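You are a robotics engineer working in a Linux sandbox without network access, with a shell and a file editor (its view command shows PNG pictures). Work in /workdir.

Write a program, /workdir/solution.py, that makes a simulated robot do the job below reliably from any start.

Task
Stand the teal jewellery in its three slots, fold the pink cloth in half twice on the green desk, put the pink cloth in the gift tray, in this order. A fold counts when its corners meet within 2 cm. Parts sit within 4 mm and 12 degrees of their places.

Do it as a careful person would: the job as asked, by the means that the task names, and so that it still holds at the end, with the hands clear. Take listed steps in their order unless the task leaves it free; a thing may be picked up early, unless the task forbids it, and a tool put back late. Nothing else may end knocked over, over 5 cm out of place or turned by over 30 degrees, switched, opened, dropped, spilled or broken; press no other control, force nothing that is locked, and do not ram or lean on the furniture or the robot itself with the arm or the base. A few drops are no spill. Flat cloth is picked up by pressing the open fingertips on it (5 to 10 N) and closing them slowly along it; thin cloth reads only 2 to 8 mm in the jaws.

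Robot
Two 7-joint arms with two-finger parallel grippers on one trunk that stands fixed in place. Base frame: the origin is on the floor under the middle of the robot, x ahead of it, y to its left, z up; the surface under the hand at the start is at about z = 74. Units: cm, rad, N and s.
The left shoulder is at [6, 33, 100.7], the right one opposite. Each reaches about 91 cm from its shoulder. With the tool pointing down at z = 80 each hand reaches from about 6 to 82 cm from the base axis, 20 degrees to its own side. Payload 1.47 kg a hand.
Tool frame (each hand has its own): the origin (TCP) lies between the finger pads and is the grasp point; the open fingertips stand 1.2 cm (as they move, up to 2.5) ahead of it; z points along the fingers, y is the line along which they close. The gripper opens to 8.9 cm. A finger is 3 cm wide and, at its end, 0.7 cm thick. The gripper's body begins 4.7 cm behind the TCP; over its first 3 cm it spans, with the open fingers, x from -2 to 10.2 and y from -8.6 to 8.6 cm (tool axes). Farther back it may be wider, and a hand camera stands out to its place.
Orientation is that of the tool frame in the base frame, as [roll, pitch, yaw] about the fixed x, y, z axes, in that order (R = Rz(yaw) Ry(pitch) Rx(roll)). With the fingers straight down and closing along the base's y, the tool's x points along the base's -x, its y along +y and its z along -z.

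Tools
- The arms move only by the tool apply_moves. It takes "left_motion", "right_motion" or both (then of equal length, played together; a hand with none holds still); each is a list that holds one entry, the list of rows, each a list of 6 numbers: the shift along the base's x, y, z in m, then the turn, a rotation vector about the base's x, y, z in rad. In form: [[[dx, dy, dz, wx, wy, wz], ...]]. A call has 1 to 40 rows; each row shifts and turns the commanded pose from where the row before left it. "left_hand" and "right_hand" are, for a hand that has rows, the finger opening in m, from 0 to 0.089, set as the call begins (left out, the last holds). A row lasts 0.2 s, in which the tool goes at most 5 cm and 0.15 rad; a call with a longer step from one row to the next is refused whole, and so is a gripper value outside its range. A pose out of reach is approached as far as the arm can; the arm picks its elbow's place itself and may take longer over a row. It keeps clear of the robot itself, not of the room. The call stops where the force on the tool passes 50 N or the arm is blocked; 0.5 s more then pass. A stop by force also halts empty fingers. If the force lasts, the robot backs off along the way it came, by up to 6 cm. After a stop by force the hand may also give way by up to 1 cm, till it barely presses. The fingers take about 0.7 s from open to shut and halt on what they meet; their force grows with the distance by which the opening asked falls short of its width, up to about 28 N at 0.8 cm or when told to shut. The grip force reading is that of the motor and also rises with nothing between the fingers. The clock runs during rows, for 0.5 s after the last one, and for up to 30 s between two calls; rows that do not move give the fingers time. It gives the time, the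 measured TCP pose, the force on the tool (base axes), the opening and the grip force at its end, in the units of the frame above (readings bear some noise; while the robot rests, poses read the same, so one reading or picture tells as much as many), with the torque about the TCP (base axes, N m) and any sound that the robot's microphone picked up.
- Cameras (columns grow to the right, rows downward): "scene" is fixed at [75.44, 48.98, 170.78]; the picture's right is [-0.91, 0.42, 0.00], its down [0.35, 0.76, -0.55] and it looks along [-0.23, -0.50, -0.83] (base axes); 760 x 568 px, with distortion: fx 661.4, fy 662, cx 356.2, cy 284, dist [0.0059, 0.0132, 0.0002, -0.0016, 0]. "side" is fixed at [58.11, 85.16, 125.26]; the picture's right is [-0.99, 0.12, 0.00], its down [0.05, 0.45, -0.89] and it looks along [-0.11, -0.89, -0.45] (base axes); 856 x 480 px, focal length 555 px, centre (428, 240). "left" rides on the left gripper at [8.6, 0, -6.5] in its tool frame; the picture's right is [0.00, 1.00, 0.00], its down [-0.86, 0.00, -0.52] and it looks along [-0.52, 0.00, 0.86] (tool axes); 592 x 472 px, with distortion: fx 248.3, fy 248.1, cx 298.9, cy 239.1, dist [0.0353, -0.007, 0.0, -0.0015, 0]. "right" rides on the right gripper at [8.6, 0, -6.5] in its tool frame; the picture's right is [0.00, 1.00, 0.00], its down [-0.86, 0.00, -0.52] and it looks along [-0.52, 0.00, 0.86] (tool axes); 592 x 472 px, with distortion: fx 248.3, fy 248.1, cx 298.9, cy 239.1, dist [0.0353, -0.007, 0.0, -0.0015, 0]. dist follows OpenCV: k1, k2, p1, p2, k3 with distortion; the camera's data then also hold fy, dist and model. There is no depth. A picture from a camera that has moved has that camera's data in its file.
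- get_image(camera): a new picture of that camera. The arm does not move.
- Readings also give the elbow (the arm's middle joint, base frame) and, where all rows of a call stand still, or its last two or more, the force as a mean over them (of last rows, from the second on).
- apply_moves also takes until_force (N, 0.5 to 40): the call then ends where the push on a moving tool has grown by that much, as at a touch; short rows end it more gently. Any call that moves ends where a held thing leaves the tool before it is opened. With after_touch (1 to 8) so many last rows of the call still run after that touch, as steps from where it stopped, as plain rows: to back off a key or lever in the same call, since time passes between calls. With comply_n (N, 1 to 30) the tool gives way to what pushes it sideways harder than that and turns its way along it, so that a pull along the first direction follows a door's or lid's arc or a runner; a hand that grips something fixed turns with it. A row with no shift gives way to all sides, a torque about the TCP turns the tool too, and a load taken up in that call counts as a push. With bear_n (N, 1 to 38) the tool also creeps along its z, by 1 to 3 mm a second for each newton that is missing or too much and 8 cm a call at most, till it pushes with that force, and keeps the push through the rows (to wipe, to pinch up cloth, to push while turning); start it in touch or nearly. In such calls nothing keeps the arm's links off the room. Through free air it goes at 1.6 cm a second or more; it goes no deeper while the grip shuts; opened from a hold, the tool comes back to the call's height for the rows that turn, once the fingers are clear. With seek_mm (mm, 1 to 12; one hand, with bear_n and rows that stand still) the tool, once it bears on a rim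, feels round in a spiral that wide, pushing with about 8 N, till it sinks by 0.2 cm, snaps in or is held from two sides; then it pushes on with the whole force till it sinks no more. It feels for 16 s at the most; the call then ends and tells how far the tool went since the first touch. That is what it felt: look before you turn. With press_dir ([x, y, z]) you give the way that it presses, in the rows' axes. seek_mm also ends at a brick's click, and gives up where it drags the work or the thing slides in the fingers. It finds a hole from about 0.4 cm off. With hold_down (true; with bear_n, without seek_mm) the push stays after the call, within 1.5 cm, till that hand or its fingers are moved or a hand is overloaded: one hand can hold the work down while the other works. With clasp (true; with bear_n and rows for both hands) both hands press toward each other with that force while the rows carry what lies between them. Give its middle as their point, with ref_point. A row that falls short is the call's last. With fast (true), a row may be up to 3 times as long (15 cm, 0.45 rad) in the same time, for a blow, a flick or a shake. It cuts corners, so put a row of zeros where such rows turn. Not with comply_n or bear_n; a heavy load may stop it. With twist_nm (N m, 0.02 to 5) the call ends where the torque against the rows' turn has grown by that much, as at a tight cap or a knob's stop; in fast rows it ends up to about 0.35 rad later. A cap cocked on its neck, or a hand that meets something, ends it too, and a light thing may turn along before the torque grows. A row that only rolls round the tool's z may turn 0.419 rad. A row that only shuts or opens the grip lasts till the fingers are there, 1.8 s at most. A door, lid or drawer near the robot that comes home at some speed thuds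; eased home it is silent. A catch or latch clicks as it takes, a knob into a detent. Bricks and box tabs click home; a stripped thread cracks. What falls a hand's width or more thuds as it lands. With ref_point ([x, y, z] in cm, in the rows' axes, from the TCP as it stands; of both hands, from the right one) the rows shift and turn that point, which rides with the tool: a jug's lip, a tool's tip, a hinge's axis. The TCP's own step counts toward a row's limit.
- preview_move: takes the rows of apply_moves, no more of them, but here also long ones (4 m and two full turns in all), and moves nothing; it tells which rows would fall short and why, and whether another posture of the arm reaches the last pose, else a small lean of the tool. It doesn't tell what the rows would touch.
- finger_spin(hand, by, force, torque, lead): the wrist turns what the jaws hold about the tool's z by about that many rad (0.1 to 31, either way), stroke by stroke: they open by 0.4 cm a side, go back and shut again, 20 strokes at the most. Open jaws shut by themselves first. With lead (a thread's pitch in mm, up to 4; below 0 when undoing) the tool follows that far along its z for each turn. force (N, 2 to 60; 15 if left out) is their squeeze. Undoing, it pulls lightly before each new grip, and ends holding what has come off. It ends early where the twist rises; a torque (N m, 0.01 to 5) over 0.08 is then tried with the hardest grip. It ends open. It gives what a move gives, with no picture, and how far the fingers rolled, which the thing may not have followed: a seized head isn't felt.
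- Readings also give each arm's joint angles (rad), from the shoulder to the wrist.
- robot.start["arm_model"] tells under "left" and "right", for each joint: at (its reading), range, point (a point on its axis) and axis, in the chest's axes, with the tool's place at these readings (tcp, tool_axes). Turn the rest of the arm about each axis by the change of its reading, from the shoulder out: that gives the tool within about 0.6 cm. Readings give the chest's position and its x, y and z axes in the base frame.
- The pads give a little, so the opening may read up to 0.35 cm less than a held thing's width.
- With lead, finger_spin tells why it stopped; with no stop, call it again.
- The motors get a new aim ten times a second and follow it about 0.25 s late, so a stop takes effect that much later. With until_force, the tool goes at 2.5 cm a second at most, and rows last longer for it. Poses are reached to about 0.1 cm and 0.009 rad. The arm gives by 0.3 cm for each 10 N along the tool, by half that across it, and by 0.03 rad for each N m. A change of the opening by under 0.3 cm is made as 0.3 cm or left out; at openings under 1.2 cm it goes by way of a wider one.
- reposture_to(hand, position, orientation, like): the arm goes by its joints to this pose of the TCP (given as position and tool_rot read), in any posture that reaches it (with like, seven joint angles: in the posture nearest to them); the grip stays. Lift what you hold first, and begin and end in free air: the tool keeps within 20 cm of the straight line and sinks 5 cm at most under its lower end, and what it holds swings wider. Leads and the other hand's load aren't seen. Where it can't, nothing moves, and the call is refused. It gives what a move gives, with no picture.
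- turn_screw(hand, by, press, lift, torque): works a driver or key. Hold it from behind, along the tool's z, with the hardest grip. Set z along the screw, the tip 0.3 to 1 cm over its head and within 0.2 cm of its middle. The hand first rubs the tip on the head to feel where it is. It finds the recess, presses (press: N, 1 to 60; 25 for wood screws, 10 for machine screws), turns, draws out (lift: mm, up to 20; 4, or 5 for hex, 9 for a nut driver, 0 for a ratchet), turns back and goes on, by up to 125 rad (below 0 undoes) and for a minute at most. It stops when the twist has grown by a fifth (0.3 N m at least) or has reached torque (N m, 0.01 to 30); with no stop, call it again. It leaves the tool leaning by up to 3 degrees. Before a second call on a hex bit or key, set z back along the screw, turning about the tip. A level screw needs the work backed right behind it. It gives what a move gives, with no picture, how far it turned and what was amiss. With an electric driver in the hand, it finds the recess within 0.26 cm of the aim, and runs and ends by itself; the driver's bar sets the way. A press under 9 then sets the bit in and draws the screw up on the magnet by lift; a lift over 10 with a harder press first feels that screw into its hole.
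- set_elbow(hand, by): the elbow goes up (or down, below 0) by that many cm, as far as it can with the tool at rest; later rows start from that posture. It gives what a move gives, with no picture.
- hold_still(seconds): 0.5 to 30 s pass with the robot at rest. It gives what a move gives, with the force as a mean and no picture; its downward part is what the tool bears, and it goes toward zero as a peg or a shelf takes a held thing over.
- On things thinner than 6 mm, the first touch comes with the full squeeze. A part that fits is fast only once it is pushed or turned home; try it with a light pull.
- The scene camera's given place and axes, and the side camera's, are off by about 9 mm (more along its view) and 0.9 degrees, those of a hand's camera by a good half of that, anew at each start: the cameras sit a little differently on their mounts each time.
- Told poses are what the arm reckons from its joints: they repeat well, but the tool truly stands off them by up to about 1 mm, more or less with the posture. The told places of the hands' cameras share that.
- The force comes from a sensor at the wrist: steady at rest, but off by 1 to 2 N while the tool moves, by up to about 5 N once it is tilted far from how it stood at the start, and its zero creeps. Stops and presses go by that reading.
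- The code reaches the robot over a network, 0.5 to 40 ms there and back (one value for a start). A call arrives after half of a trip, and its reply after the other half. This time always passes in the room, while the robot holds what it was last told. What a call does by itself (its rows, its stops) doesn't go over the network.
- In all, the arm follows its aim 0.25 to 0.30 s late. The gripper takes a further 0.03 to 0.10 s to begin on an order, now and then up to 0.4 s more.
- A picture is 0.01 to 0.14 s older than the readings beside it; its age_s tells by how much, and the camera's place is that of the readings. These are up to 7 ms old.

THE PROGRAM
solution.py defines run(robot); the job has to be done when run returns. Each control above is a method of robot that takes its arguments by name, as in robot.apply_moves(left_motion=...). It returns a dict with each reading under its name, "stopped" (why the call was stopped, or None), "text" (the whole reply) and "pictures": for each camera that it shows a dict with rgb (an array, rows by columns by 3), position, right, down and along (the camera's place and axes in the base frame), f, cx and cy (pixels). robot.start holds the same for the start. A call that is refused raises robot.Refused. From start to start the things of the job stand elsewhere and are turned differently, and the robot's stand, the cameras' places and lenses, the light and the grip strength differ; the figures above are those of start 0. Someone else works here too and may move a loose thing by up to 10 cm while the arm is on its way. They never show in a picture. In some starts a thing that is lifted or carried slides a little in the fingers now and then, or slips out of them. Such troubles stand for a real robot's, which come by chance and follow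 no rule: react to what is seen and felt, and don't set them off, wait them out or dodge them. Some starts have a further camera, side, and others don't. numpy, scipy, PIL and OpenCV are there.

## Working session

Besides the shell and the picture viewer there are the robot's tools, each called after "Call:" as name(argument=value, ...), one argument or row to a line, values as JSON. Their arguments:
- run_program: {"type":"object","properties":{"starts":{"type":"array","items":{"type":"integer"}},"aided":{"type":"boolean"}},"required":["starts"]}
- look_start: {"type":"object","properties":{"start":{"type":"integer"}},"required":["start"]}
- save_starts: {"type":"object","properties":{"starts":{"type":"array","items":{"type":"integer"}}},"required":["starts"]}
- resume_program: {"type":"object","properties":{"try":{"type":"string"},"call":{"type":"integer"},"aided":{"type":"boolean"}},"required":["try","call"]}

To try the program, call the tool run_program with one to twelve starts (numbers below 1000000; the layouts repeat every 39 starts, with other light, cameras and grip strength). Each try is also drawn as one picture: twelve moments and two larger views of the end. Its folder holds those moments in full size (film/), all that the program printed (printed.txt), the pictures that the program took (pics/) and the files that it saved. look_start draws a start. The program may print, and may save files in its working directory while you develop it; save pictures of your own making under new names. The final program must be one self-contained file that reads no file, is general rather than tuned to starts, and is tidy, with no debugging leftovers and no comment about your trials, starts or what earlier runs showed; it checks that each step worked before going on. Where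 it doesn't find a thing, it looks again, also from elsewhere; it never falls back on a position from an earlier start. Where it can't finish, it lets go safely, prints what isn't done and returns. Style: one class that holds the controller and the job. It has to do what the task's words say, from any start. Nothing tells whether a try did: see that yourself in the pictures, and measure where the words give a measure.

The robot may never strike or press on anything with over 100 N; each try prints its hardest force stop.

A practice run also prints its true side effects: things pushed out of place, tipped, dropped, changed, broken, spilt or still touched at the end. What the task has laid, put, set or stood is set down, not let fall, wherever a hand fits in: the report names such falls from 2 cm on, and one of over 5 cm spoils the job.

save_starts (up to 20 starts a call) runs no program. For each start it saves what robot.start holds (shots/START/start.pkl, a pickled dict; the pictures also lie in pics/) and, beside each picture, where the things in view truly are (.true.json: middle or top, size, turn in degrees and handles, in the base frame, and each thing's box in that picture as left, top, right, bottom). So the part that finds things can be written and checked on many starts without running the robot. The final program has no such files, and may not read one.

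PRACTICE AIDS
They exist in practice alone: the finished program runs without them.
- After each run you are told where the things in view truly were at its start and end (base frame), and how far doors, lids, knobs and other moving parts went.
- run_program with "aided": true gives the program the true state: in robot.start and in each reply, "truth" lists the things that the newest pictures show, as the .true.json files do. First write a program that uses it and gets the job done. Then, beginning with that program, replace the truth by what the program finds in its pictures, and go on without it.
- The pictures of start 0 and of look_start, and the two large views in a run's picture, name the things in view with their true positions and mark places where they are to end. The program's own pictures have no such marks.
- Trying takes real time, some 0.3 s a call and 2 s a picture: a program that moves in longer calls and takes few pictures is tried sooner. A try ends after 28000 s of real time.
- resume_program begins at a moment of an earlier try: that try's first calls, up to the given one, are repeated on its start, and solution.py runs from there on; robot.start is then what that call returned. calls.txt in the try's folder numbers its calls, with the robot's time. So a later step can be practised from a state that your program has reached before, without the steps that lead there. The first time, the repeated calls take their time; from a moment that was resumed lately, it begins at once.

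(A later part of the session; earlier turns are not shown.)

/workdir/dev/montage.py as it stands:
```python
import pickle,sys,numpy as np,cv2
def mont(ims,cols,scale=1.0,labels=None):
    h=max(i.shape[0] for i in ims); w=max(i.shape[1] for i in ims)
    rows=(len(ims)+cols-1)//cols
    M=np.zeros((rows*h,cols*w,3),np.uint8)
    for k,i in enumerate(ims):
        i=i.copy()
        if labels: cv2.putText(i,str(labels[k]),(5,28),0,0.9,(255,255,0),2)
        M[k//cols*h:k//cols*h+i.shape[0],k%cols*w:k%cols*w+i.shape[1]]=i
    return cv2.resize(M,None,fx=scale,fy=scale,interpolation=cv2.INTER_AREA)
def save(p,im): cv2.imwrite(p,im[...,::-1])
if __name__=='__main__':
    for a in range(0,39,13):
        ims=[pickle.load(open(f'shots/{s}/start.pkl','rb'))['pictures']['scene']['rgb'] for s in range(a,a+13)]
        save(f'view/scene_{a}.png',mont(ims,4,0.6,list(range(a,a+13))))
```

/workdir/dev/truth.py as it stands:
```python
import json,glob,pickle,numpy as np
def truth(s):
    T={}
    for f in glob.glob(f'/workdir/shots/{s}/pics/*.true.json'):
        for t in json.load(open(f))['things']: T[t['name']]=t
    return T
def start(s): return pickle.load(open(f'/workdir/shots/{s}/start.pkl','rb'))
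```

View /workdir/runs/003_start0/film.png

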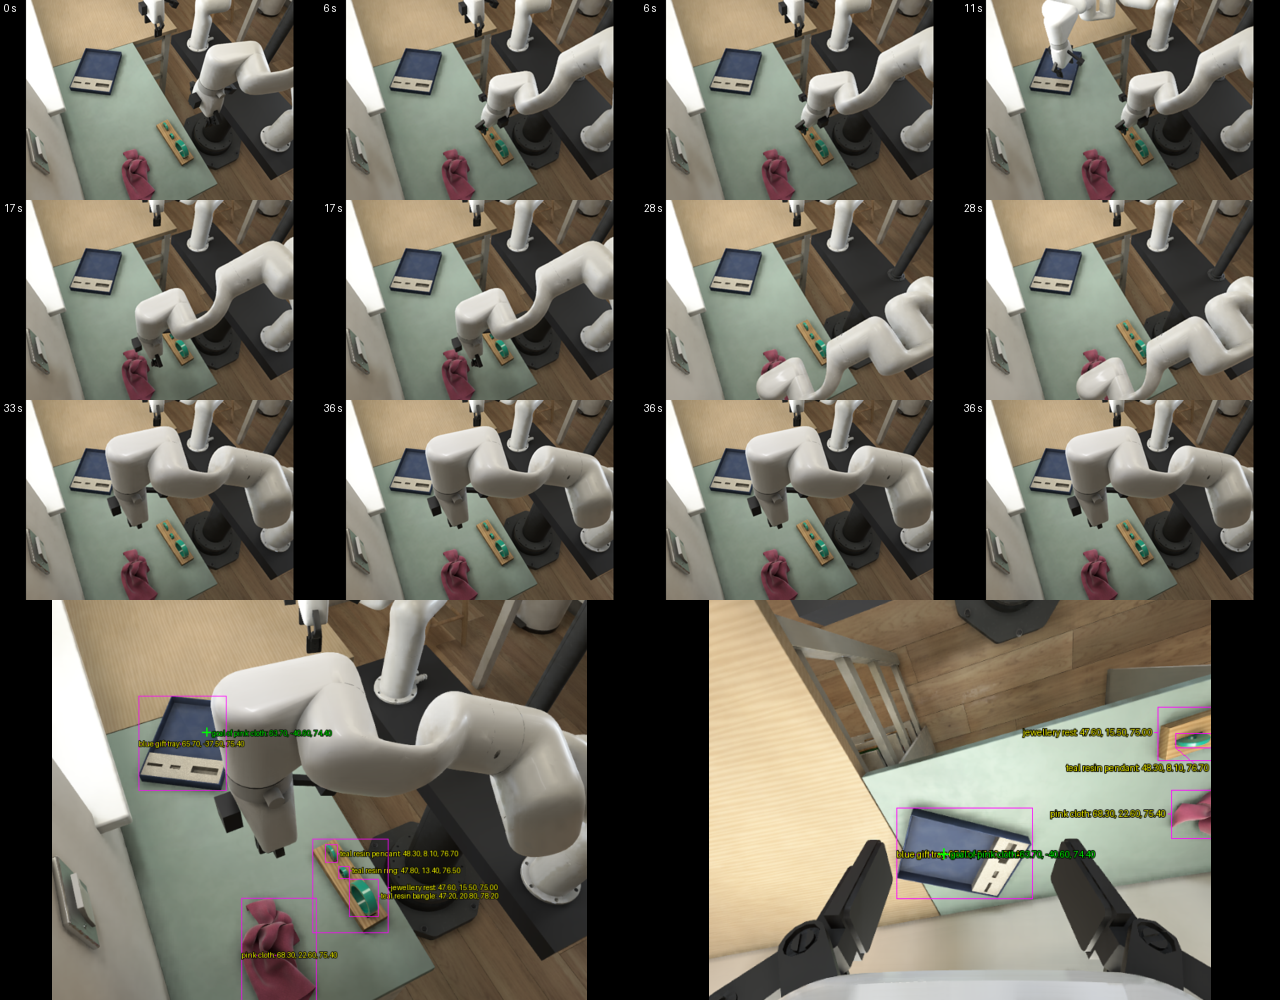

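```bash
cd /workdir; cat > dev/m.py <<'E'
#!/usr/bin/env python3
"""m.py out cols scale files..."""
import sys,cv2,os
sys.path.insert(0,'/workdir/dev')
from montage import mont,save
out,cols,scale=sys.argv[1],int(sys.argv[2]),float(sys.argv[3]); fs=sys.argv[4:]
ims=[cv2.imread(f)[...,::-1] for f in fs]
save('/workdir/view/'+out+'.png',mont(ims,cols,scale,[os.path.basename(f)[:-4] for f in fs]))
E
chmod +x dev/m.py; cd runs/003_start0/pics; /workdir/dev/m.py a 3 1.0 002_left.png 004_left.png 007_left.png 012_right.png 017_left.png 019_left.png
```

```text
(no output)
```

View /workdir/view/a.png

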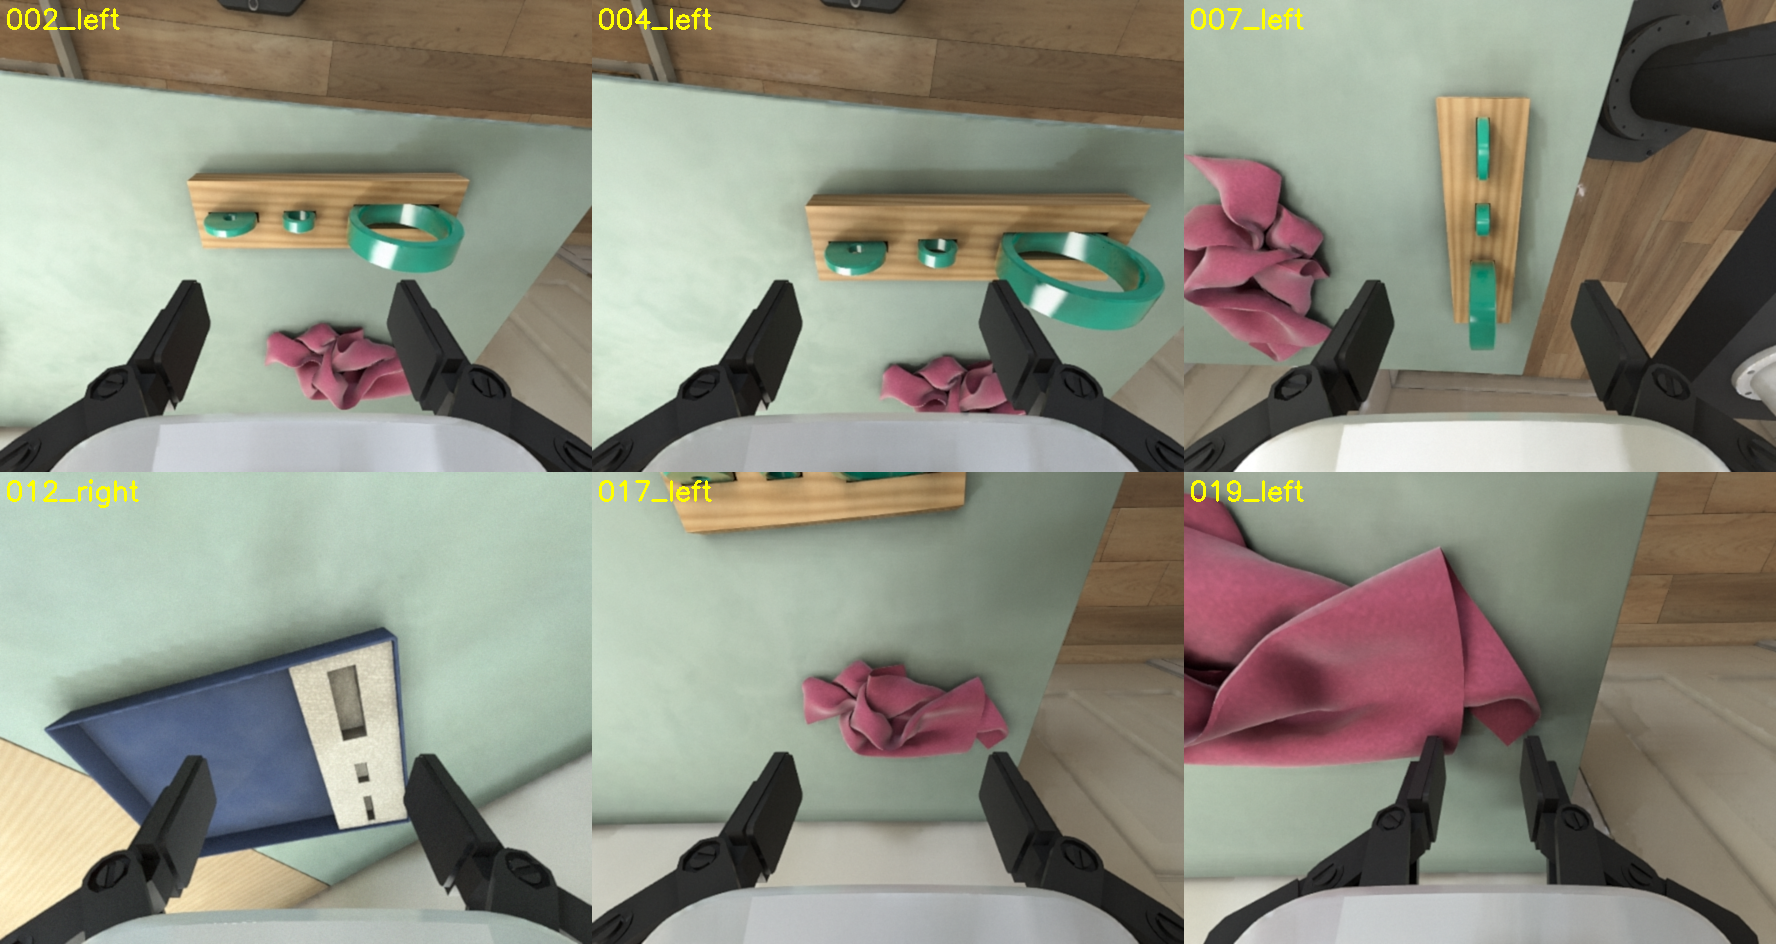

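```bash
cd /workdir; cat > dev/kin.py <<'E'
import numpy as np
from scipy.spatial.transform import Rotation as Rot
def rot(axis,a):
    x,y,z=axis; K=np.array([[0,-z,y],[z,0,-x],[-y,x,0.]])
    return np.eye(3)+np.sin(a)*K+(1-np.cos(a))*K@K
class Arm:
    def __init__(s,start,h):
        m=start['arm_model'][h]; c=np.array(start['chest position'])
        s.q0=np.array(m['at']); s.rng=np.array(m['range']); s.pt=np.array(m['point'])+c
        s.ax=np.array(m['axis']); s.ax/=np.linalg.norm(s.ax,axis=1)[:,None]
        s.tcp=np.array(m['tcp'])+c; s.R0=Rot.from_matrix(np.array(m['tool_axes']).T).as_matrix()
    def fk(s,q):
        R=np.eye(3); t=np.zeros(3); P=[];A=[]
        for i in range(7):
            P.append(R@s.pt[i]+t); A.append(R@s.ax[i])
            r=rot(s.ax[i],q[i]-s.q0[i]); t=t+R@(s.pt[i]-r@s.pt[i]); R=R@r
        return R@s.tcp+t,R@s.R0,np.array(P),np.array(A)
    def ik(s,p,R,q,it=60,wn=0.3):
        q=np.array(q,float)
        for k in range(it):
            p1,R1,P,A=s.fk(q)
            e=np.r_[p-p1,30*Rot.from_matrix(R@R1.T).as_rotvec()]
            J=np.vstack([np.cross(A,p1-P).T,30*A.T])
            Ji=J.T@np.linalg.inv(J@J.T+1.0*np.eye(6))
            n=np.zeros(7); n[2]=-q[2]*wn; 
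            dq=Ji@e+(n-Ji@(J@n))*(k<it-8)
            dq*=min(1,0.4/(np.abs(dq).max()+1e-9))
            q=q+dq; q[6]=(q[6]+np.pi)%(2*np.pi)-np.pi
            q[:6]=np.clip(q[:6],s.rng[:6,0],s.rng[:6,1])
        return q,np.linalg.norm(e)
E
python3 - <<'E'
import sys; sys.path.insert(0,'dev')
from truth import *; from kin import *
np.set_printoptions(precision=2,suppress=True,linewidth=150)
d=start(0)
L=Arm(d,'left');Rr=Arm(d,'right')
print(L.fk([-0.075, 0.951, 0.143, 1.204, -0.136, 0.997, -3.063])[:2])
print(Rr.fk([2.053, -1.536, -0.684, 2.155, -0.946, 2.244, -1.566])[:2])
for A in (L,Rr):
    p,R,P,X=A.fk(np.zeros(7)); print(p,R,P,X,sep='\n')
for s in range(12): print(start(s)['left_joint angles'],start(s)['right_joint angles'])
DOWN=np.diag([-1.,1,-1])
# reach vs tilt & height
for z in (76.5,85,95,105,115,125):
    out=[]
    for tilt in (0,15,30,45,60,90):
        R=rot([0,1,0],-np.radians(tilt))@DOWN
        q=np.array([0,0.3,0,1.5,0,1.2,3]);r=50
        while True:
            q1,e=L.ik(np.array([6+r,33,z]),R,q,25)
            if e>0.1 or q1[3]<0.45: break
            q=q1;r+=1
        out.append(r-1)
    print(z,out)
E
```

```text
(array([73.27, 31.87, 76.65]), array([[-1.,  0., -0.],
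       [ 0.,  1., -0.],
       [ 0., -0., -1.]]))
(array([ 36.69, -28.44, 106.17]), array([[-0.96,  0.26,  0.  ],
       [ 0.26,  0.96,  0.  ],
       [-0.  ,  0.  , -1.  ]]))
[ -4.11  32.99 188.97]
[[-1.  0.  0.]
 [-0. -1.  0.]
 [ 0.  0.  1.]]
[[  6.    32.99 100.73]
 [  6.    32.99 100.73]
 [  5.99  32.99 130.03]
 [ 11.24  32.99 130.03]
 [  3.5   32.98 164.29]
 [  3.5   32.98 164.29]
 [ -4.1   32.99 173.99]]
[[ 0.  0. -1.]
 [ 0.  1.  0.]
 [ 0.  0. -1.]
 [-0.  1.  0.]
 [-0.  0. -1.]
 [-0.  1. -0.]
 [-0. -0. -1.]]
[ -4.09 -33.01 188.97]
[[-1. -0.  0.]
 [ 0. -1. -0.]
 [ 0. -0.  1.]]
[[  6.   -33.01 100.73]
 [  6.   -33.01 100.73]
 [  6.   -33.01 130.03]
 [ 11.25 -33.01 130.03]
 [  3.5  -33.   164.29]
 [  3.5  -33.   164.29]
 [ -4.1  -33.   173.99]]
[[ 0.  0.  1.]
 [-0.  1.  0.]
 [ 0.  0.  1.]
 [ 0.  1. -0.]
 [ 0.  0.  1.]
 [ 0.  1. -0.]
 [ 0. -0.  1.]]
[0.67, -0.325, -0.271, 2.203, -0.091, 1.255, -2.698] [1.34, -0.653, -0.773, 2.155, -0.44, 1.494, -2.424]
[0.702, -0.206, -0.23, 2.04, -0.047, 1.304, -2.651] [1.045, -0.4, -0.372, 2.054, -0.143, 1.464, -2.426]
[0.696, -0.229, -0.239, 2.082, -0.058, 1.283, -2.662] [1.417, -0.586, -0.794, 2.021, -0.4, 1.555, -2.421]
[0.691, -0.25, -0.244, 2.103, -0.063, 1.283, -2.67] [1.349, -0.649, -0.763, 2.112, -0.431, 1.536, -2.424]
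[1.059, -0.36, -0.374, 2.018, -0.129, 1.464, -2.421] [1.382, -0.581, -0.834, 2.197, -0.428, 1.377, -2.416]
[0.487, -0.023, 0.087, 1.864, 0.002, 1.3, -2.569] [-1.127, -0.675, 0.78, 2.093, 0.456, 1.569, 2.67]
[1.121, -0.468, -0.791, 1.995, -0.326, 1.492, -2.731] [1.044, -0.438, -0.382, 2.098, -0.159, 1.456, -2.428]
[1.173, -0.634, -0.681, 2.206, -0.384, 1.464, -2.503] [1.417, -0.499, -0.85, 2.138, -0.377, 1.365, -2.429]
[0.693, -0.241, -0.243, 2.114, -0.063, 1.262, -2.667] [1.501, -0.377, -0.885, 1.972, -0.293, 1.421, -2.445]
[1.223, -0.571, -0.691, 2.11, -0.354, 1.496, -2.498] [1.002, -0.433, -0.347, 2.087, -0.147, 1.464, -2.442]
[0.716, -0.143, -0.208, 1.96, -0.03, 1.321, -2.623] [-1.216, -0.517, 0.965, 2.04, 0.422, 1.428, 2.758]
[1.063, -0.396, -0.386, 2.054, -0.148, 1.459, -2.419] [1.504, -0.368, -0.892, 1.979, -0.29, 1.407, -2.445]
76.5 [72, 78, 83, 86, 87, 49]
85 [71, 78, 83, 87, 89, 49]
95 [69, 76, 82, 87, 90, 88]
105 [65, 73, 79, 85, 89, 89]
115 [59, 67, 75, 82, 86, 89]
125 [50, 59, 68, 76, 82, 87]
```

```bash
cd /workdir; cat > dev/reach.py <<'E'
import sys; sys.path.insert(0,'dev')
from truth import *; from kin import *
d=start(0)
arms={h:Arm(d,h) for h in('left','right')}
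DOWN=np.diag([-1.,1,-1])
def margin(h,p,yaw_along):
    # best reach margin with tilt about the piece's axis; wrist distance from the shoulder
    sh=np.array([6,33 if h=='left' else -33,100.7]); best=[]
    for tl in (0,15,30):
      b=99
      for t in (-tl,tl):
        u=np.array([np.cos(yaw_along),np.sin(yaw_along),0]); z=np.array([0,0,-1.])*np.cos(np.radians(t))+u*np.sin(np.radians(t))
        w=p-24.7*z; v=w-sh; r=v-z*(v@z); w=w-7.6*r/np.linalg.norm(r)
        b=min(b,np.linalg.norm(w-sh))
      best.append(64.3-b)
    return np.array(best)
for s in range(39):
    T=truth(s); t=T['blue gift tray']; ty=np.radians(t['yaw']); out=''
    for n,x in(('bangle',-5),('ring',2.4),('pendant',7)):
        pc=T['teal resin '+n]; p=np.array(pc['centre']); p[2]=79
        q=np.array(t['centre'])+rot([0,0,1],ty)@[x,10.3,0]; q[2]=79
        r={h:np.minimum(margin(h,p,np.radians(pc['yaw'])),margin(h,q,ty)) for h in arms}
        out+=' | '+n[0]+' '+' '.join(h[0].upper()+'%3d %3d'%(r[h][0],r[h][2]) for h in r)
    print('%2d'%s,out)
E
python3 dev/reach.py
```

```text
 0  | b L-13  -2 R  4  12 | r L-20  -9 R  4  13 | p L-24 -13 R  0   9
 1  | b L-22 -18 R  2  12 | r L-19 -17 R  8  18 | p L-18 -17 R 12  22
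 2  | b L-27 -20 R  4  11 | r L-22 -16 R  9  16 | p L-20 -14 R 12  18
 3  | b L  3  12 R 14  22 | r L -2   6 R 19  27 | p L -6   3 R 17  27
 4  | b L  1   3 R  7  18 | r L  0   2 R 14  25 | p L -2   1 R 17  28
 5  | b L-34 -28 R 11  13 | r L-31 -21 R 12  12 | p L-27 -17 R 13  12
 6  | b L-18  -7 R  0   9 | r L-11   0 R  6  15 | p L -7   3 R 10  19
 7  | b L  2   3 R -1   8 | r L  0   3 R  5  15 | p L  0   2 R  9  19
 8  | b L-10   1 R  0  10 | r L-17  -6 R  7  15 | p L-22 -10 R  5  12
 9  | b L -9  -9 R -2   6 | r L -9 -10 R  3  10 | p L -9  -9 R  5  13
10  | b L-18 -12 R 15  19 | r L-14  -8 R 17  20 | p L-12  -7 R 19  20
11  | b L-12 -13 R 11  20 | r L-13 -12 R 17  25 | p L-13 -12 R 21  28
12  | b L -5   0 R  2  10 | r L -9  -3 R  7  15 | p L-12  -5 R  8  18
13  | b L-10  -3 R-12  -1 | r L-15  -7 R -4   5 | p L-18 -10 R  0  10
14  | b L -8   2 R -1   5 | r L-15  -4 R -1   3 | p L-20  -9 R -4   1
15  | b L -9  -2 R  3   9 | r L-14  -6 R  8   9 | p L-17  -9 R  9   8
16  | b L -9   0 R  1  12 | r L -2   7 R  9  20 | p L  1  11 R 14  25
17  | b L-10  -1 R  3  12 | r L -4   3 R  9  18 | p L -1   5 R 13  22
18  | b L-13 -11 R  1   7 | r L-15 -12 R  5  10 | p L-17 -13 R  7  11
19  | b L-29 -30 R  6  13 | r L-30 -30 R 10  16 | p L-30 -29 R 13  18
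20  | b L-15  -5 R -1   8 | r L -9   0 R  5  15 | p L -5   3 R 10  19
21  | b L  0   3 R -2   6 | r L  2   5 R  3  12 | p L  3   6 R  7  15
22  | b L-12  -6 R -2   2 | r L -8  -3 R  0   3 | p L -6  -1 R  2   4
23  | b L -1   7 R  7  15 | r L  4  12 R 12  20 | p L  7  15 R 16  23
24  | b L -7  -4 R 15  17 | r L-10  -6 R 17  17 | p L-12  -7 R 13  16
25  | b L-22 -11 R 23  27 | r L-15  -4 R 26  28 | p L-10   0 R 27  28
26  | b L 14  24 R  4  13 | r L  8  18 R  9  18 | p L  4  14 R 13  21
27  | b L 10  17 R 11  19 | r L  5  13 R 16  23 | p L  1  10 R 19  25
28  | b L-10  -2 R  5   6 | r L-15  -7 R  6   5 | p L-18 -10 R  6   5
29  | b L-19 -15 R  8  12 | r L-16 -12 R 11  14 | p L-15 -11 R 13  15
30  | b L-15 -14 R 11  20 | r L-14 -15 R 17  25 | p L-14 -15 R 21  28
31  | b L -3   4 R  6  16 | r L -8   0 R 13  23 | p L-12  -3 R 12  23
32  | b L-21 -10 R  5  12 | r L-14  -3 R 10  17 | p L-10   1 R 13  19
33  | b L-14 -12 R -3   6 | r L-15 -13 R  2  12 | p L-17 -14 R  7  16
34  | b L-10   0 R  6  14 | r L-18  -6 R  8  15 | p L-22 -11 R  5  12
35  | b L  0   6 R -2   0 | r L -3   3 R  0   1 | p L -6   0 R -2   2
36  | b L-16  -5 R  2  11 | r L -9   2 R  8  16 | p L -4   6 R 12  20
37  | b L  1  11 R  8  14 | r L -5   4 R  8  16 | p L -9   0 R  4  13
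38  | b L-14  -5 R 24  32 | r L -8   0 R 30  35 | p L -5   3 R 33  36
```

```bash
cd /workdir; cat > dev/lib.py <<'E'
import numpy as np, pickle, time, os, cv2
from scipy.spatial.transform import Rotation as Rot
from kin import Arm, rot
np.set_printoptions(precision=2,suppress=True,linewidth=160)
FLIP=np.diag([1.,-1,-1]); Z=np.array([0,0,1.])
SH={'left':np.array([6,33,100.7]),'right':np.array([6,-33,100.7])}
rad=np.radians
def wrap(a): return (a+np.pi)%(2*np.pi)-np.pi
def U(a): return np.array([np.cos(a),np.sin(a),0.])
def tool(phi,tilt=0.,toward=0.):
    return rot(np.cross(U(toward),Z),tilt)@rot(Z,phi)@FLIP
def split(R):
    ax=np.cross(-Z,R[:,2]); n=np.linalg.norm(ax); sw=ax/n*np.arctan2(n,-R[2,2]) if n>1e-9 else np.zeros(3)
    x=Rot.from_rotvec(-sw).apply(R[:,0]); return sw,np.arctan2(x[1],x[0])
def az(h,p): return np.arctan2(p[1]-SH[h][1],p[0]-SH[h][0])
class J:
    def __init__(s,r):
        s.r=r; s.last=dict(r.start); s.n=0; s.T={}
        s.arm={h:Arm(r.start,h) for h in SH} if 'arm_model' in r.start else pickle.load(open('/workdir/dev/arms.pkl','rb'))
        s.note(r.start)
    def note(s,o):
        s.last.update(o)
        if o.get('truth'): s.T.update({t['name']:t for t in o['truth']})
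        return o
    def p(s,h): return np.array(s.last[h+'_position'])
    def R(s,h): return Rot.from_euler('xyz',s.last[h+'_tool_rot']).as_matrix()
    def q(s,h): return np.array(s.last[h+'_joint angles'])
    def log(s,tag,hs):
        o=s.last
        for h in hs: print(f"{o['clock']:6.1f} {tag} {h}",s.p(h),'F',o[h+'_ft_force'],'w',o[h+'_gripper_width'],o[h+'_gripper_force'],'q',s.q(h),(o['stopped'] or '')[:60],[l for l in o['text'].split('\n') if 'reach' in l or 'sound' in l or 'heard' in l])
    def repost(s,h,p,R):
        q,e=s.arm[h].ik(np.array(p,float),R,[(-1 if h=='left' else 1)*az(h,p),0.3,0,1.6,0,1.2,0])
        s.note(s.r.reposture_to(hand=h,position=list(map(float,p)),orientation=list(Rot.from_matrix(R).as_euler('xyz')),like=list(q))); s.log('repost',[h])
    def go(s,v=4.,w=None,n=None,rv=0.13,**k):
        """go(left=[(p,R),..],right=...)"""
        paths={h:k.pop(h) for h in list(k) if h in SH}
        paths={h:(P if isinstance(P,list) else [P]) for h,P in paths.items()}
        keys={}
        for h,P in paths.items():
            p=s.p(h); sw,ph=split(s.R(h)); ref=az(h,p)+(1 if h=='left' else -1)*s.q(h)[6]
            K=[np.r_[p,sw,ref+wrap(ph-ref)]]
            for p,R in P:
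                if R is None: K.append(np.r_[p,K[-1][3:]]); continue
                sw,ph=split(R); a=az(h,p); K.append(np.r_[p,sw,a+wrap(ph-a)])
            keys[h]=np.array(K)
        m=len(next(iter(keys.values()))); rows={h:[] for h in keys}
        Rof=lambda k:Rot.from_rotvec(k[3:6])*Rot.from_matrix(rot(Z,k[6])@FLIP)
        for i in range(m-1):
            c=n or int(max(1,*[np.ceil(max(np.linalg.norm(K[i+1,:3]-K[i,:3])/v,(np.linalg.norm(K[i+1,3:6]-K[i,3:6])+abs(K[i+1,6]-K[i,6]))/rv)) for K in keys.values()]))
            for h,K in keys.items():
                for t in range(c):
                    a=K[i]+(K[i+1]-K[i])*t/c; b=K[i]+(K[i+1]-K[i])*(t+1)/c
                    rows[h].append([float(x) for x in np.r_[(b[:3]-a[:3])/100,(Rof(b)*Rof(a).inv()).as_rotvec()]])
        N=len(next(iter(rows.values())))
        for a in range(0,N,40):
            kk=dict(k); kk.update({h+'_motion':[r[a:a+40]] for h,r in rows.items()})
            if w is not None and a==0: kk.update({h+'_hand':(w[h] if isinstance(w,dict) else w)/100 for h in rows})
            o=s.note(s.r.apply_moves(**kk))
            if o['stopped']: break
        s.log('go',keys); return o
    def grip(s,h,w,n=4,**k):
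        hs=[h] if isinstance(h,str) else h
        for h in hs: k.update({h+'_motion':[[[0]*6]*n],h+'_hand':w/100})
        o=s.note(s.r.apply_moves(**k)); s.log('grip',hs); return o
    def wait(s,t): s.note(s.r.hold_still(seconds=t))
    def pic(s,c,tag=''):
        o=s.note(s.r.get_image(camera=c)); s.n+=1
        P=o['pictures'][c]; P=dict(P); P['truth']=dict(s.T); P['state']={k:v for k,v in s.last.items() if k.startswith(('left_','right_','clock'))}
        pickle.dump(P,open(f'p{s.n:02d}_{c}{tag}.pkl','wb')); cv2.imwrite(f'p{s.n:02d}_{c}{tag}.png',P['rgb'][...,::-1])
        if 'pink cloth' in s.T: print('   pic',s.n,c,s.T['pink cloth']['own_corners'],s.T['pink cloth']['lies_open'])
        return P
    def corners(s): return np.array(s.T['pink cloth']['own_corners'])
E
python3 - <<'E'
import sys; sys.path.insert(0,'/workdir/dev')
from truth import *; from kin import *
d=start(0); pickle.dump({h:Arm(d,h) for h in('left','right')},open('/workdir/dev/arms.pkl','wb'))
E
cat > solution.py <<'E'
import sys; sys.path.insert(0,'/workdir/dev')
from lib import *
def run(robot):
    j=J(robot)
    j.repost('right',[45,-30,103],tool(rad(100)))
    j.go(right=([45,-30,103],tool(0)))
    j.go(left=([62,20,100],tool(rad(-13),rad(25),rad(-13)))); j.pic('left')
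    j.go(left=[([68,20,88],tool(rad(0)))],w=5)
    j.go(left=([68,20,80],None))
    j.go(left=([68,20,74],None),v=0.5,until_force=3)
    j.grip('left',0,n=6)
    j.go(left=[([66,20,100],None),([60,0,122],tool(rad(-30),rad(40),rad(-30)))],v=3)
    j.go(right=([58,-35,100],tool(rad(90),rad(90),rad(90))))
    j.wait(1); j.pic('right'); j.pic('side'); j.pic('scene')
    j.go(right=([58,-35,100],tool(rad(90),rad(120),rad(90))))
    j.pic('right'); j.pic('left')
E
```

```text
(no output)
```

Call:
run_program(
  starts=[0],
  aided=true,
)

```text
start 0: the program ran to its end; ended at 33 s after 17 calls; force stops 0; side effects: gt cloth is still touched; picture: runs/004_start0/film.png
truly, at the start (base frame, cm): blue gift tray middle [65.7, -37.5, 75.4], turned -33.0 degrees; teal resin bangle middle [47.2, 20.8, 78.2], turned 95.0 degrees; teal resin ring middle [47.8, 13.4, 76.5], turned 95.0 degrees; teal resin pendant middle [48.3, 8.1, 76.7], turned 95.0 degrees; pink cloth middle [68.1, 21.7, 75.5], its own corners [[70.0, 11.8, 74.1], [63.8, 19.8, 74.2], [74.2, 33.5, 74.4], [70.9, 28.4, 74.6]], 25% lying open; green desk top [64.9, -6.2, 74.0], turned -90.0 degrees; gift tray top [63.7, -40.6, 74.4], turned -33.0 degrees; jewellery rest middle [47.6, 15.5, 75.0], turned -85.0 degrees
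truly, at the end (base frame, cm): blue gift tray middle [65.7, -37.5, 75.4], turned -33.0 degrees; teal resin bangle middle [47.2, 20.8, 78.2], turned 95.0 degrees; teal resin ring middle [47.8, 13.4, 76.5], turned 95.0 degrees; teal resin pendant middle [48.3, 8.1, 76.7], turned 95.0 degrees; pink cloth middle [62.5, -0.8, 115.8], its own corners [[66.5, -3.0, 103.7], [58.1, 1.0, 114.2], [66.1, -2.9, 108.5], [67.8, -0.9, 108.5]], 12% lying open; green desk top [64.9, -6.2, 74.0], turned -90.0 degrees; gift tray top [63.7, -40.6, 74.4], turned -33.0 degrees
   2.3 repost right [ 45.05 -30.03 102.98] F [0.1, -0.2, 0.1] w 8.89 0.1 q [ 0.09 -0.29 -0.01  2.16  0.    1.28 -1.67]  []
   5.7 go right [ 45.03 -29.98 102.99] F [-0.5, -0.4, -0.2] w 8.89 0.0 q [-0.12 -0.29  0.17  2.16  0.05  1.28  0.03]  []
  11.4 go left [62.12 19.94 99.95] F [-0.3, -0.1, -0.6] w 8.89 0.0 q [ 0.38  0.05 -0.16  2.04  0.02  0.61 -0.02]  []
   pic 1 left [[70.0, 11.8, 74.1], [63.8, 19.8, 74.2], [74.2, 33.5, 74.4], [70.9, 28.4, 74.6]] 0.25
  13.4 go left [67.96 19.99 88.  ] F [0.2, -0.2, -0.2] w 4.99 0.1 q [ 0.33  0.64 -0.16  1.4   0.1   1.11  0.15]  []
  14.7 go left [67.94 19.96 80.02] F [-0.1, 0.0, 0.3] w 4.99 0.1 q [ 0.35  0.74 -0.18  1.47  0.15  0.94  0.13]  []
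  17.1 go left [68.05 19.98 76.81] F [0.1, 0.1, 0.6] w 4.99 0.1 q [ 0.34  0.8  -0.17  1.48  0.15  0.88  0.12] stopped in row 9 (left hand): the force on the tool changed  []
  19.9 grip left [68.09 20.03 77.02] F [0.1, 0.5, 3.3] w 0.81 24.0 q [ 0.34  0.8  -0.17  1.47  0.15  0.88  0.13]  []
  24.2 go left [ 59.9   -0.02 121.81] F [-0.1, -0.1, -1.7] w 0.39 27.7 q [ 0.56  0.06  0.    1.55 -0.02  0.83  0.04]  []
  29.8 go right [ 58.01 -35.08  99.98] F [0.1, -0.2, 0.3] w 8.89 0.0 q [-0.47  0.66 -0.06  1.59  1.25  2.   -2.33]  []
   pic 2 right [[66.5, -3.0, 103.7], [58.1, 1.0, 114.2], [66.1, -2.9, 108.5], [67.8, -0.9, 108.5]] 0.12
   pic 3 side [[66.5, -3.0, 103.7], [58.1, 1.0, 114.2], [66.1, -2.9, 108.5], [67.8, -0.9, 108.5]] 0.12
   pic 4 scene [[66.5, -3.0, 103.7], [58.1, 1.0, 114.2], [66.1, -2.9, 108.5], [67.8, -0.9, 108.5]] 0.12
  33.1 go right [ 57.97 -34.98 100.03] F [0.2, 0.0, 0.6] w 8.89 0.1 q [-0.58  0.9   0.1   1.58  1.48  2.23 -2.36]  []
   pic 5 right [[66.5, -3.0, 103.7], [58.1, 1.0, 114.2], [66.1, -2.9, 108.5], [67.7, -0.9, 108.5]] 0.12
   pic 6 left [[66.5, -3.0, 103.7], [58.1, 1.0, 114.2], [66.1, -2.9, 108.5], [67.8, -0.9, 108.5]] 0.12
```

```bash
cd /workdir/runs/004_start0; /workdir/dev/m.py a 3 0.7 p0*.png
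```

```text
(no output)
```

View /workdir/view/a.png

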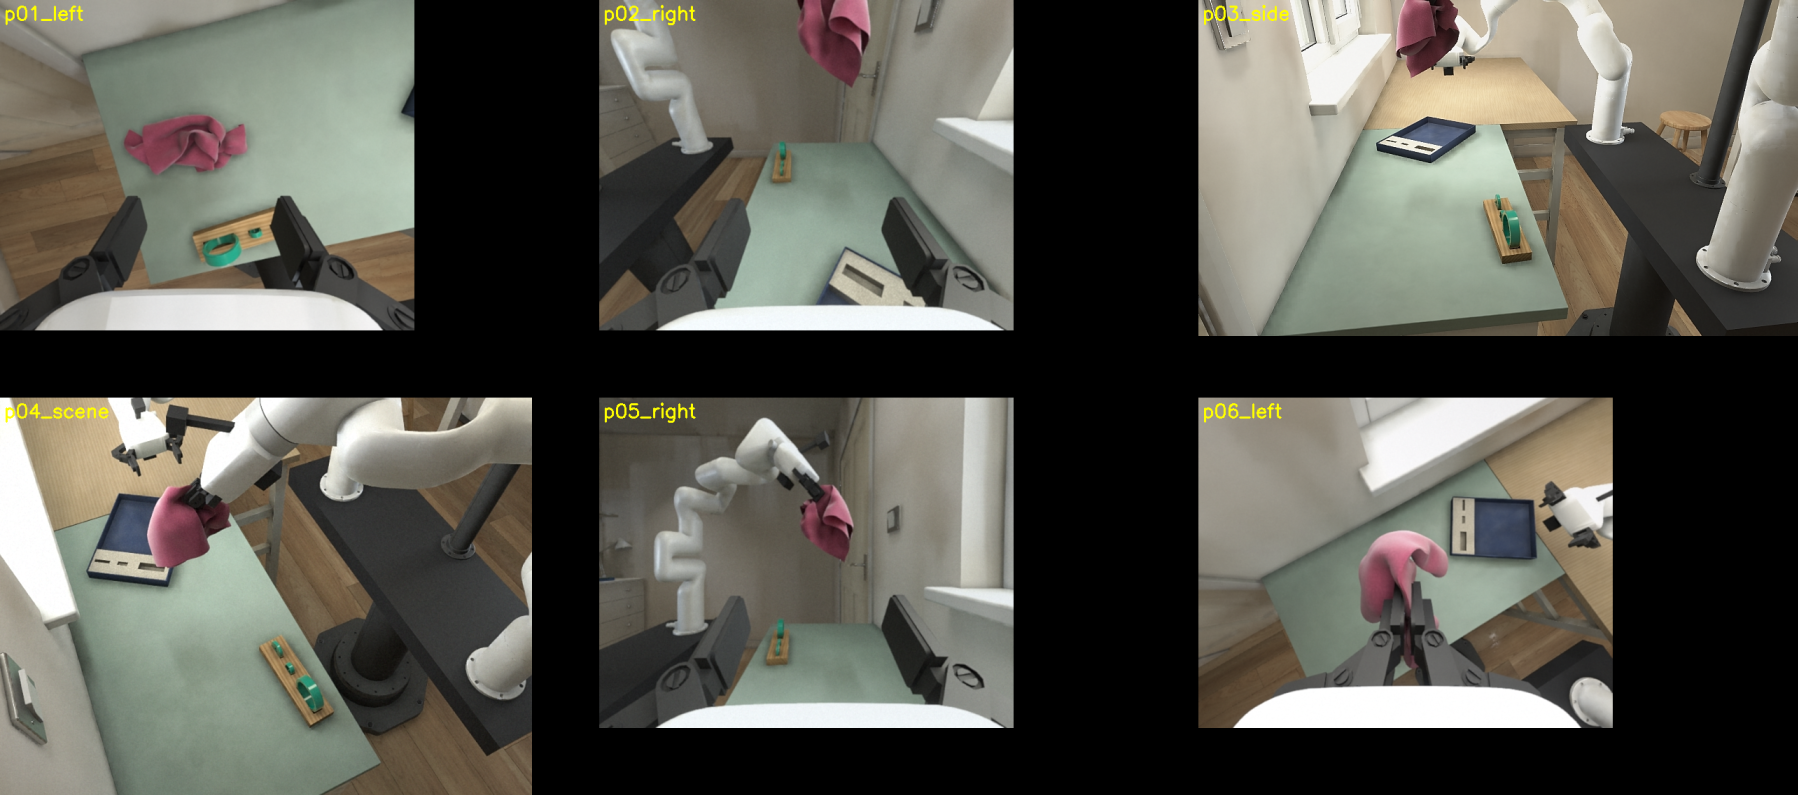

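```bash
cd /workdir; cat > solution.py <<'E'
import sys; sys.path.insert(0,'/workdir/dev')
from lib import *
def run(robot):
    j=J(robot)
    j.pic('right')
    c=j.corners(); c=c[np.argmin(c[:,2])]
    R=tool(rad(60),rad(80),rad(60)); g=c+[-0.5,0,1.8]
    j.go(right=[(g-12*R[:,2],R)]); j.pic('right')
    j.go(right=[(g,R)],v=2); j.pic('right')
    j.grip('right',0); j.pic('right')
    j.go(left=(j.p('left')+[-3,6,-5],None),v=2)
    j.grip('left',8.9); 
    j.go(left=([50,30,118],None)); j.pic('right')
    j.go(right=([60,-3,122],tool(rad(30),rad(25),rad(30))),v=3)
    j.go(left=([58,30,100],tool(rad(-90),rad(110),rad(-90))))
    j.wait(1); j.pic('left')
    for a in (-60,0,60,120):
        j.go(right=([58,-3,120],tool(rad(a),rad(10),rad(30))),v=3); j.wait(1); j.pic('left')
E
```

```text
(no output)
```

Call:
resume_program(
  try="004_start0",
  call=17,
  aided=true,
)

```text
start 0: the program ran to its end; ended at 74 s after 27 calls; force stops 0; side effects: gt cloth is still touched; picture: runs/005_start0/film.png
truly, at the start (base frame, cm): blue gift tray middle [65.7, -37.5, 75.4], turned -33.0 degrees; teal resin bangle middle [47.2, 20.8, 78.2], turned 95.0 degrees; teal resin ring middle [47.8, 13.4, 76.5], turned 95.0 degrees; teal resin pendant middle [48.3, 8.1, 76.7], turned 95.0 degrees; pink cloth middle [68.1, 21.7, 75.5], its own corners [[70.0, 11.8, 74.1], [63.8, 19.8, 74.2], [74.2, 33.5, 74.4], [70.9, 28.4, 74.6]], 25% lying open; green desk top [64.9, -6.2, 74.0], turned -90.0 degrees; gift tray top [63.7, -40.6, 74.4], turned -33.0 degrees; jewellery rest middle [47.6, 15.5, 75.0], turned -85.0 degrees
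truly, at the end (base frame, cm): blue gift tray middle [65.7, -37.5, 75.4], turned -33.0 degrees; teal resin bangle middle [47.2, 20.8, 78.2], turned 95.0 degrees; teal resin ring middle [47.8, 13.4, 76.5], turned 95.0 degrees; teal resin pendant middle [48.3, 8.1, 76.7], turned 95.0 degrees; pink cloth middle [55.9, -1.0, 101.0], its own corners [[58.6, -3.2, 117.7], [57.4, 0.1, 92.5], [58.6, -1.5, 81.9], [51.8, -2.2, 96.8]], 12% lying open; green desk top [64.9, -6.2, 74.0], turned -90.0 degrees; gift tray top [63.7, -40.6, 74.4], turned -33.0 degrees; jewellery rest middle [47.6, 15.5, 75.0], turned -85.0 degrees
truly, parts that move: door lever turns from 0 (shut) to 40 (open) degrees: -0 at the start, -0 to -0 on the way, -0 at the end
   pic 1 right [[66.5, -3.0, 103.7], [58.1, 1.0, 114.3], [66.1, -2.9, 108.5], [67.8, -0.9, 108.5]] 0.12
  37.2 go right [ 60.17 -13.21 107.6 ] F [0.3, 0.0, 0.3] w 8.89 0.1 q [-0.16 -0.01  0.23  2.21  1.78  1.   -2.2 ]  []
   pic 2 right [[66.5, -3.0, 103.7], [58.1, 1.0, 114.2], [66.1, -2.9, 108.5], [67.7, -0.9, 108.5]] 0.12
  39.8 go right [ 65.87  -3.1  105.47] F [0.5, -0.1, 0.5] w 8.89 0.0 q [-0.01  0.26  0.33  1.93  1.9   0.76 -2.28]  []
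   pic 3 right [[66.2, -2.0, 103.6], [58.1, 1.0, 114.2], [66.0, -2.4, 108.2], [67.7, -0.7, 108.5]] 0.12
  42.0 grip right [ 65.87  -3.11 105.47] F [0.5, -0.2, 0.7] w 0.16 21.2 q [-0.01  0.26  0.33  1.93  1.9   0.76 -2.28]  []
   pic 4 right [[66.9, -1.2, 104.3], [58.2, 1.1, 114.2], [67.1, -1.8, 108.5], [67.7, -0.3, 108.5]] 0.11
  43.9 go left [ 56.89   5.97 116.75] F [-0.4, -0.1, -0.9] w 0.39 28.2 q [ 0.52 -0.15 -0.03  1.93  0.03  0.66 -0.06]  []
  45.8 grip left [ 56.85   5.92 116.77] F [-0.3, 0.1, -1.0] w 8.89 0.1 q [ 0.52 -0.15 -0.03  1.93  0.03  0.66 -0.06]  []
  47.8 go left [ 49.92  30.03 117.97] F [-0.1, 0.4, -1.5] w 8.89 0.0 q [ 0.46 -0.61 -0.4   2.22  0.09  0.87 -0.51]  []
   pic 5 right [[66.9, -1.2, 104.3], [66.4, -3.9, 82.6], [63.9, -5.0, 74.1], [62.8, 1.5, 87.1]] 0.12
  51.0 go right [ 60.03  -2.97 122.01] F [0.2, -0.4, 0.1] w 0.16 20.4 q [ 0.31  0.24  0.25  1.18 -0.07  1.29  0.02]  []
  56.0 go left [58.11 30.05 99.99] F [0.1, 1.1, 0.6] w 8.89 0.0 q [ 1.81 -1.41 -1.85  1.77  0.58  1.33 -2.01]  []
   pic 6 left [[60.3, -2.7, 119.5], [61.8, -2.7, 97.2], [62.6, -3.4, 87.3], [58.6, 2.6, 103.0]] 0.12
  61.1 go right [ 57.94  -3.08 120.09] F [-0.4, -0.6, -0.3] w 0.16 21.7 q [ 0.49  0.51  0.07  0.7  -0.04  1.76  1.58]  []
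   pic 7 left [[57.9, -2.3, 117.7], [59.6, -5.9, 93.2], [59.5, -4.0, 82.5], [63.8, -4.9, 97.5]] 0.13
  65.0 go right [ 58.03  -3.   119.95] F [0.1, -0.3, -0.1] w 0.16 21.0 q [ 0.43  0.52  0.2   0.7  -0.11  1.76  0.56]  []
   pic 8 left [[57.7, -2.7, 117.5], [61.6, -2.5, 93.6], [59.5, -1.5, 82.7], [62.8, 1.2, 97.6]] 0.12
  69.0 go right [ 58.03  -3.04 120.04] F [-0.4, -0.7, 0.4] w 0.16 20.7 q [ 0.36  0.52  0.33  0.7  -0.18  1.76 -0.46]  []
   pic 9 left [[58.1, -3.3, 117.6], [60.1, -0.1, 93.2], [59.4, -2.0, 82.5], [55.4, 2.4, 97.2]] 0.12
  72.9 go right [ 58.06  -3.04 120.03] F [-0.4, -0.2, 0.2] w 0.16 21.3 q [ 0.32  0.55  0.45  0.67 -0.27  1.79 -1.48]  []
   pic 10 left [[58.6, -3.2, 117.7], [57.4, 0.1, 92.5], [58.6, -1.5, 81.9], [51.8, -2.2, 96.8]] 0.12
```

```bash
cd /workdir/runs/005_start0; /workdir/dev/m.py a 3 0.9 p02*.png p04*.png p05*.png p06*.png p07*.png p08*.png p09*.png p10*.png film/11*
```

```text
(no output)
```

View /workdir/view/a.png

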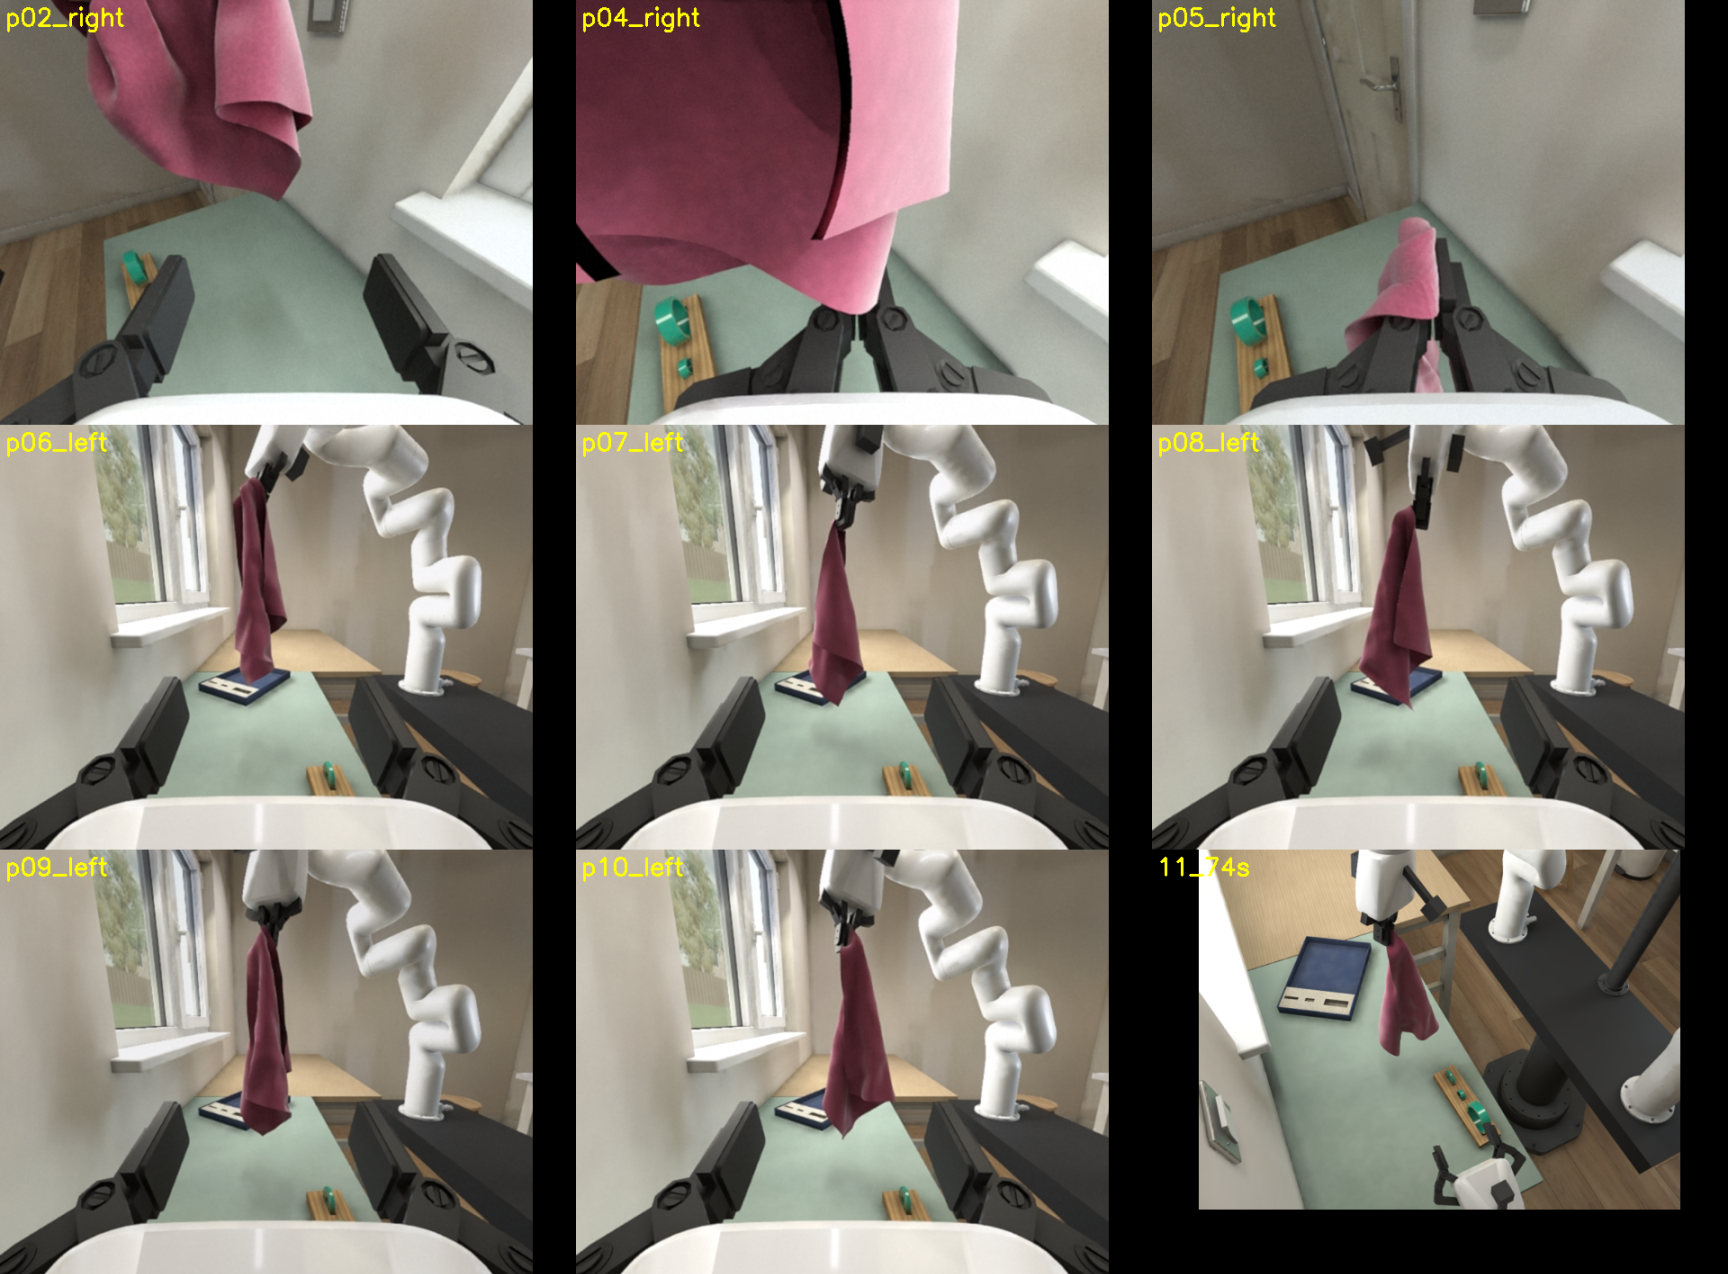

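```bash
cd /workdir; cat > solution.py <<'E'
import sys; sys.path.insert(0,'/workdir/dev')
from lib import *
def run(robot):
    j=J(robot)
    j.go(right=([58,-3,120],tool(rad(60),rad(10),rad(30))),v=3); j.wait(1); j.pic('left')
    c=j.corners()[3]
    R=tool(rad(-60),rad(80),rad(-60)); g=c+[0,0,0.7]-0.3*R[:,2]
    j.go(left=[(g-10*R[:,2],R)],w=6); j.pic('left')
    j.go(left=[(g,R)],v=2); j.pic('left')
    j.grip('left',0); j.pic('left')
    j.go(left=([62,10,110],tool(rad(-60),rad(30),rad(-60))),right=([62,-10,110],tool(rad(60),rad(30),rad(60))),v=2)
    j.pic('side')
    for d in (11,12,13,13.5,14):
        j.go(left=([62,d,110],None),right=([62,-d,110],None),v=0.5); j.pic('side')
        if abs(j.last['left_ft_force'][1]-j.last['right_ft_force'][1])>4: break
E
```

```text
(no output)
```

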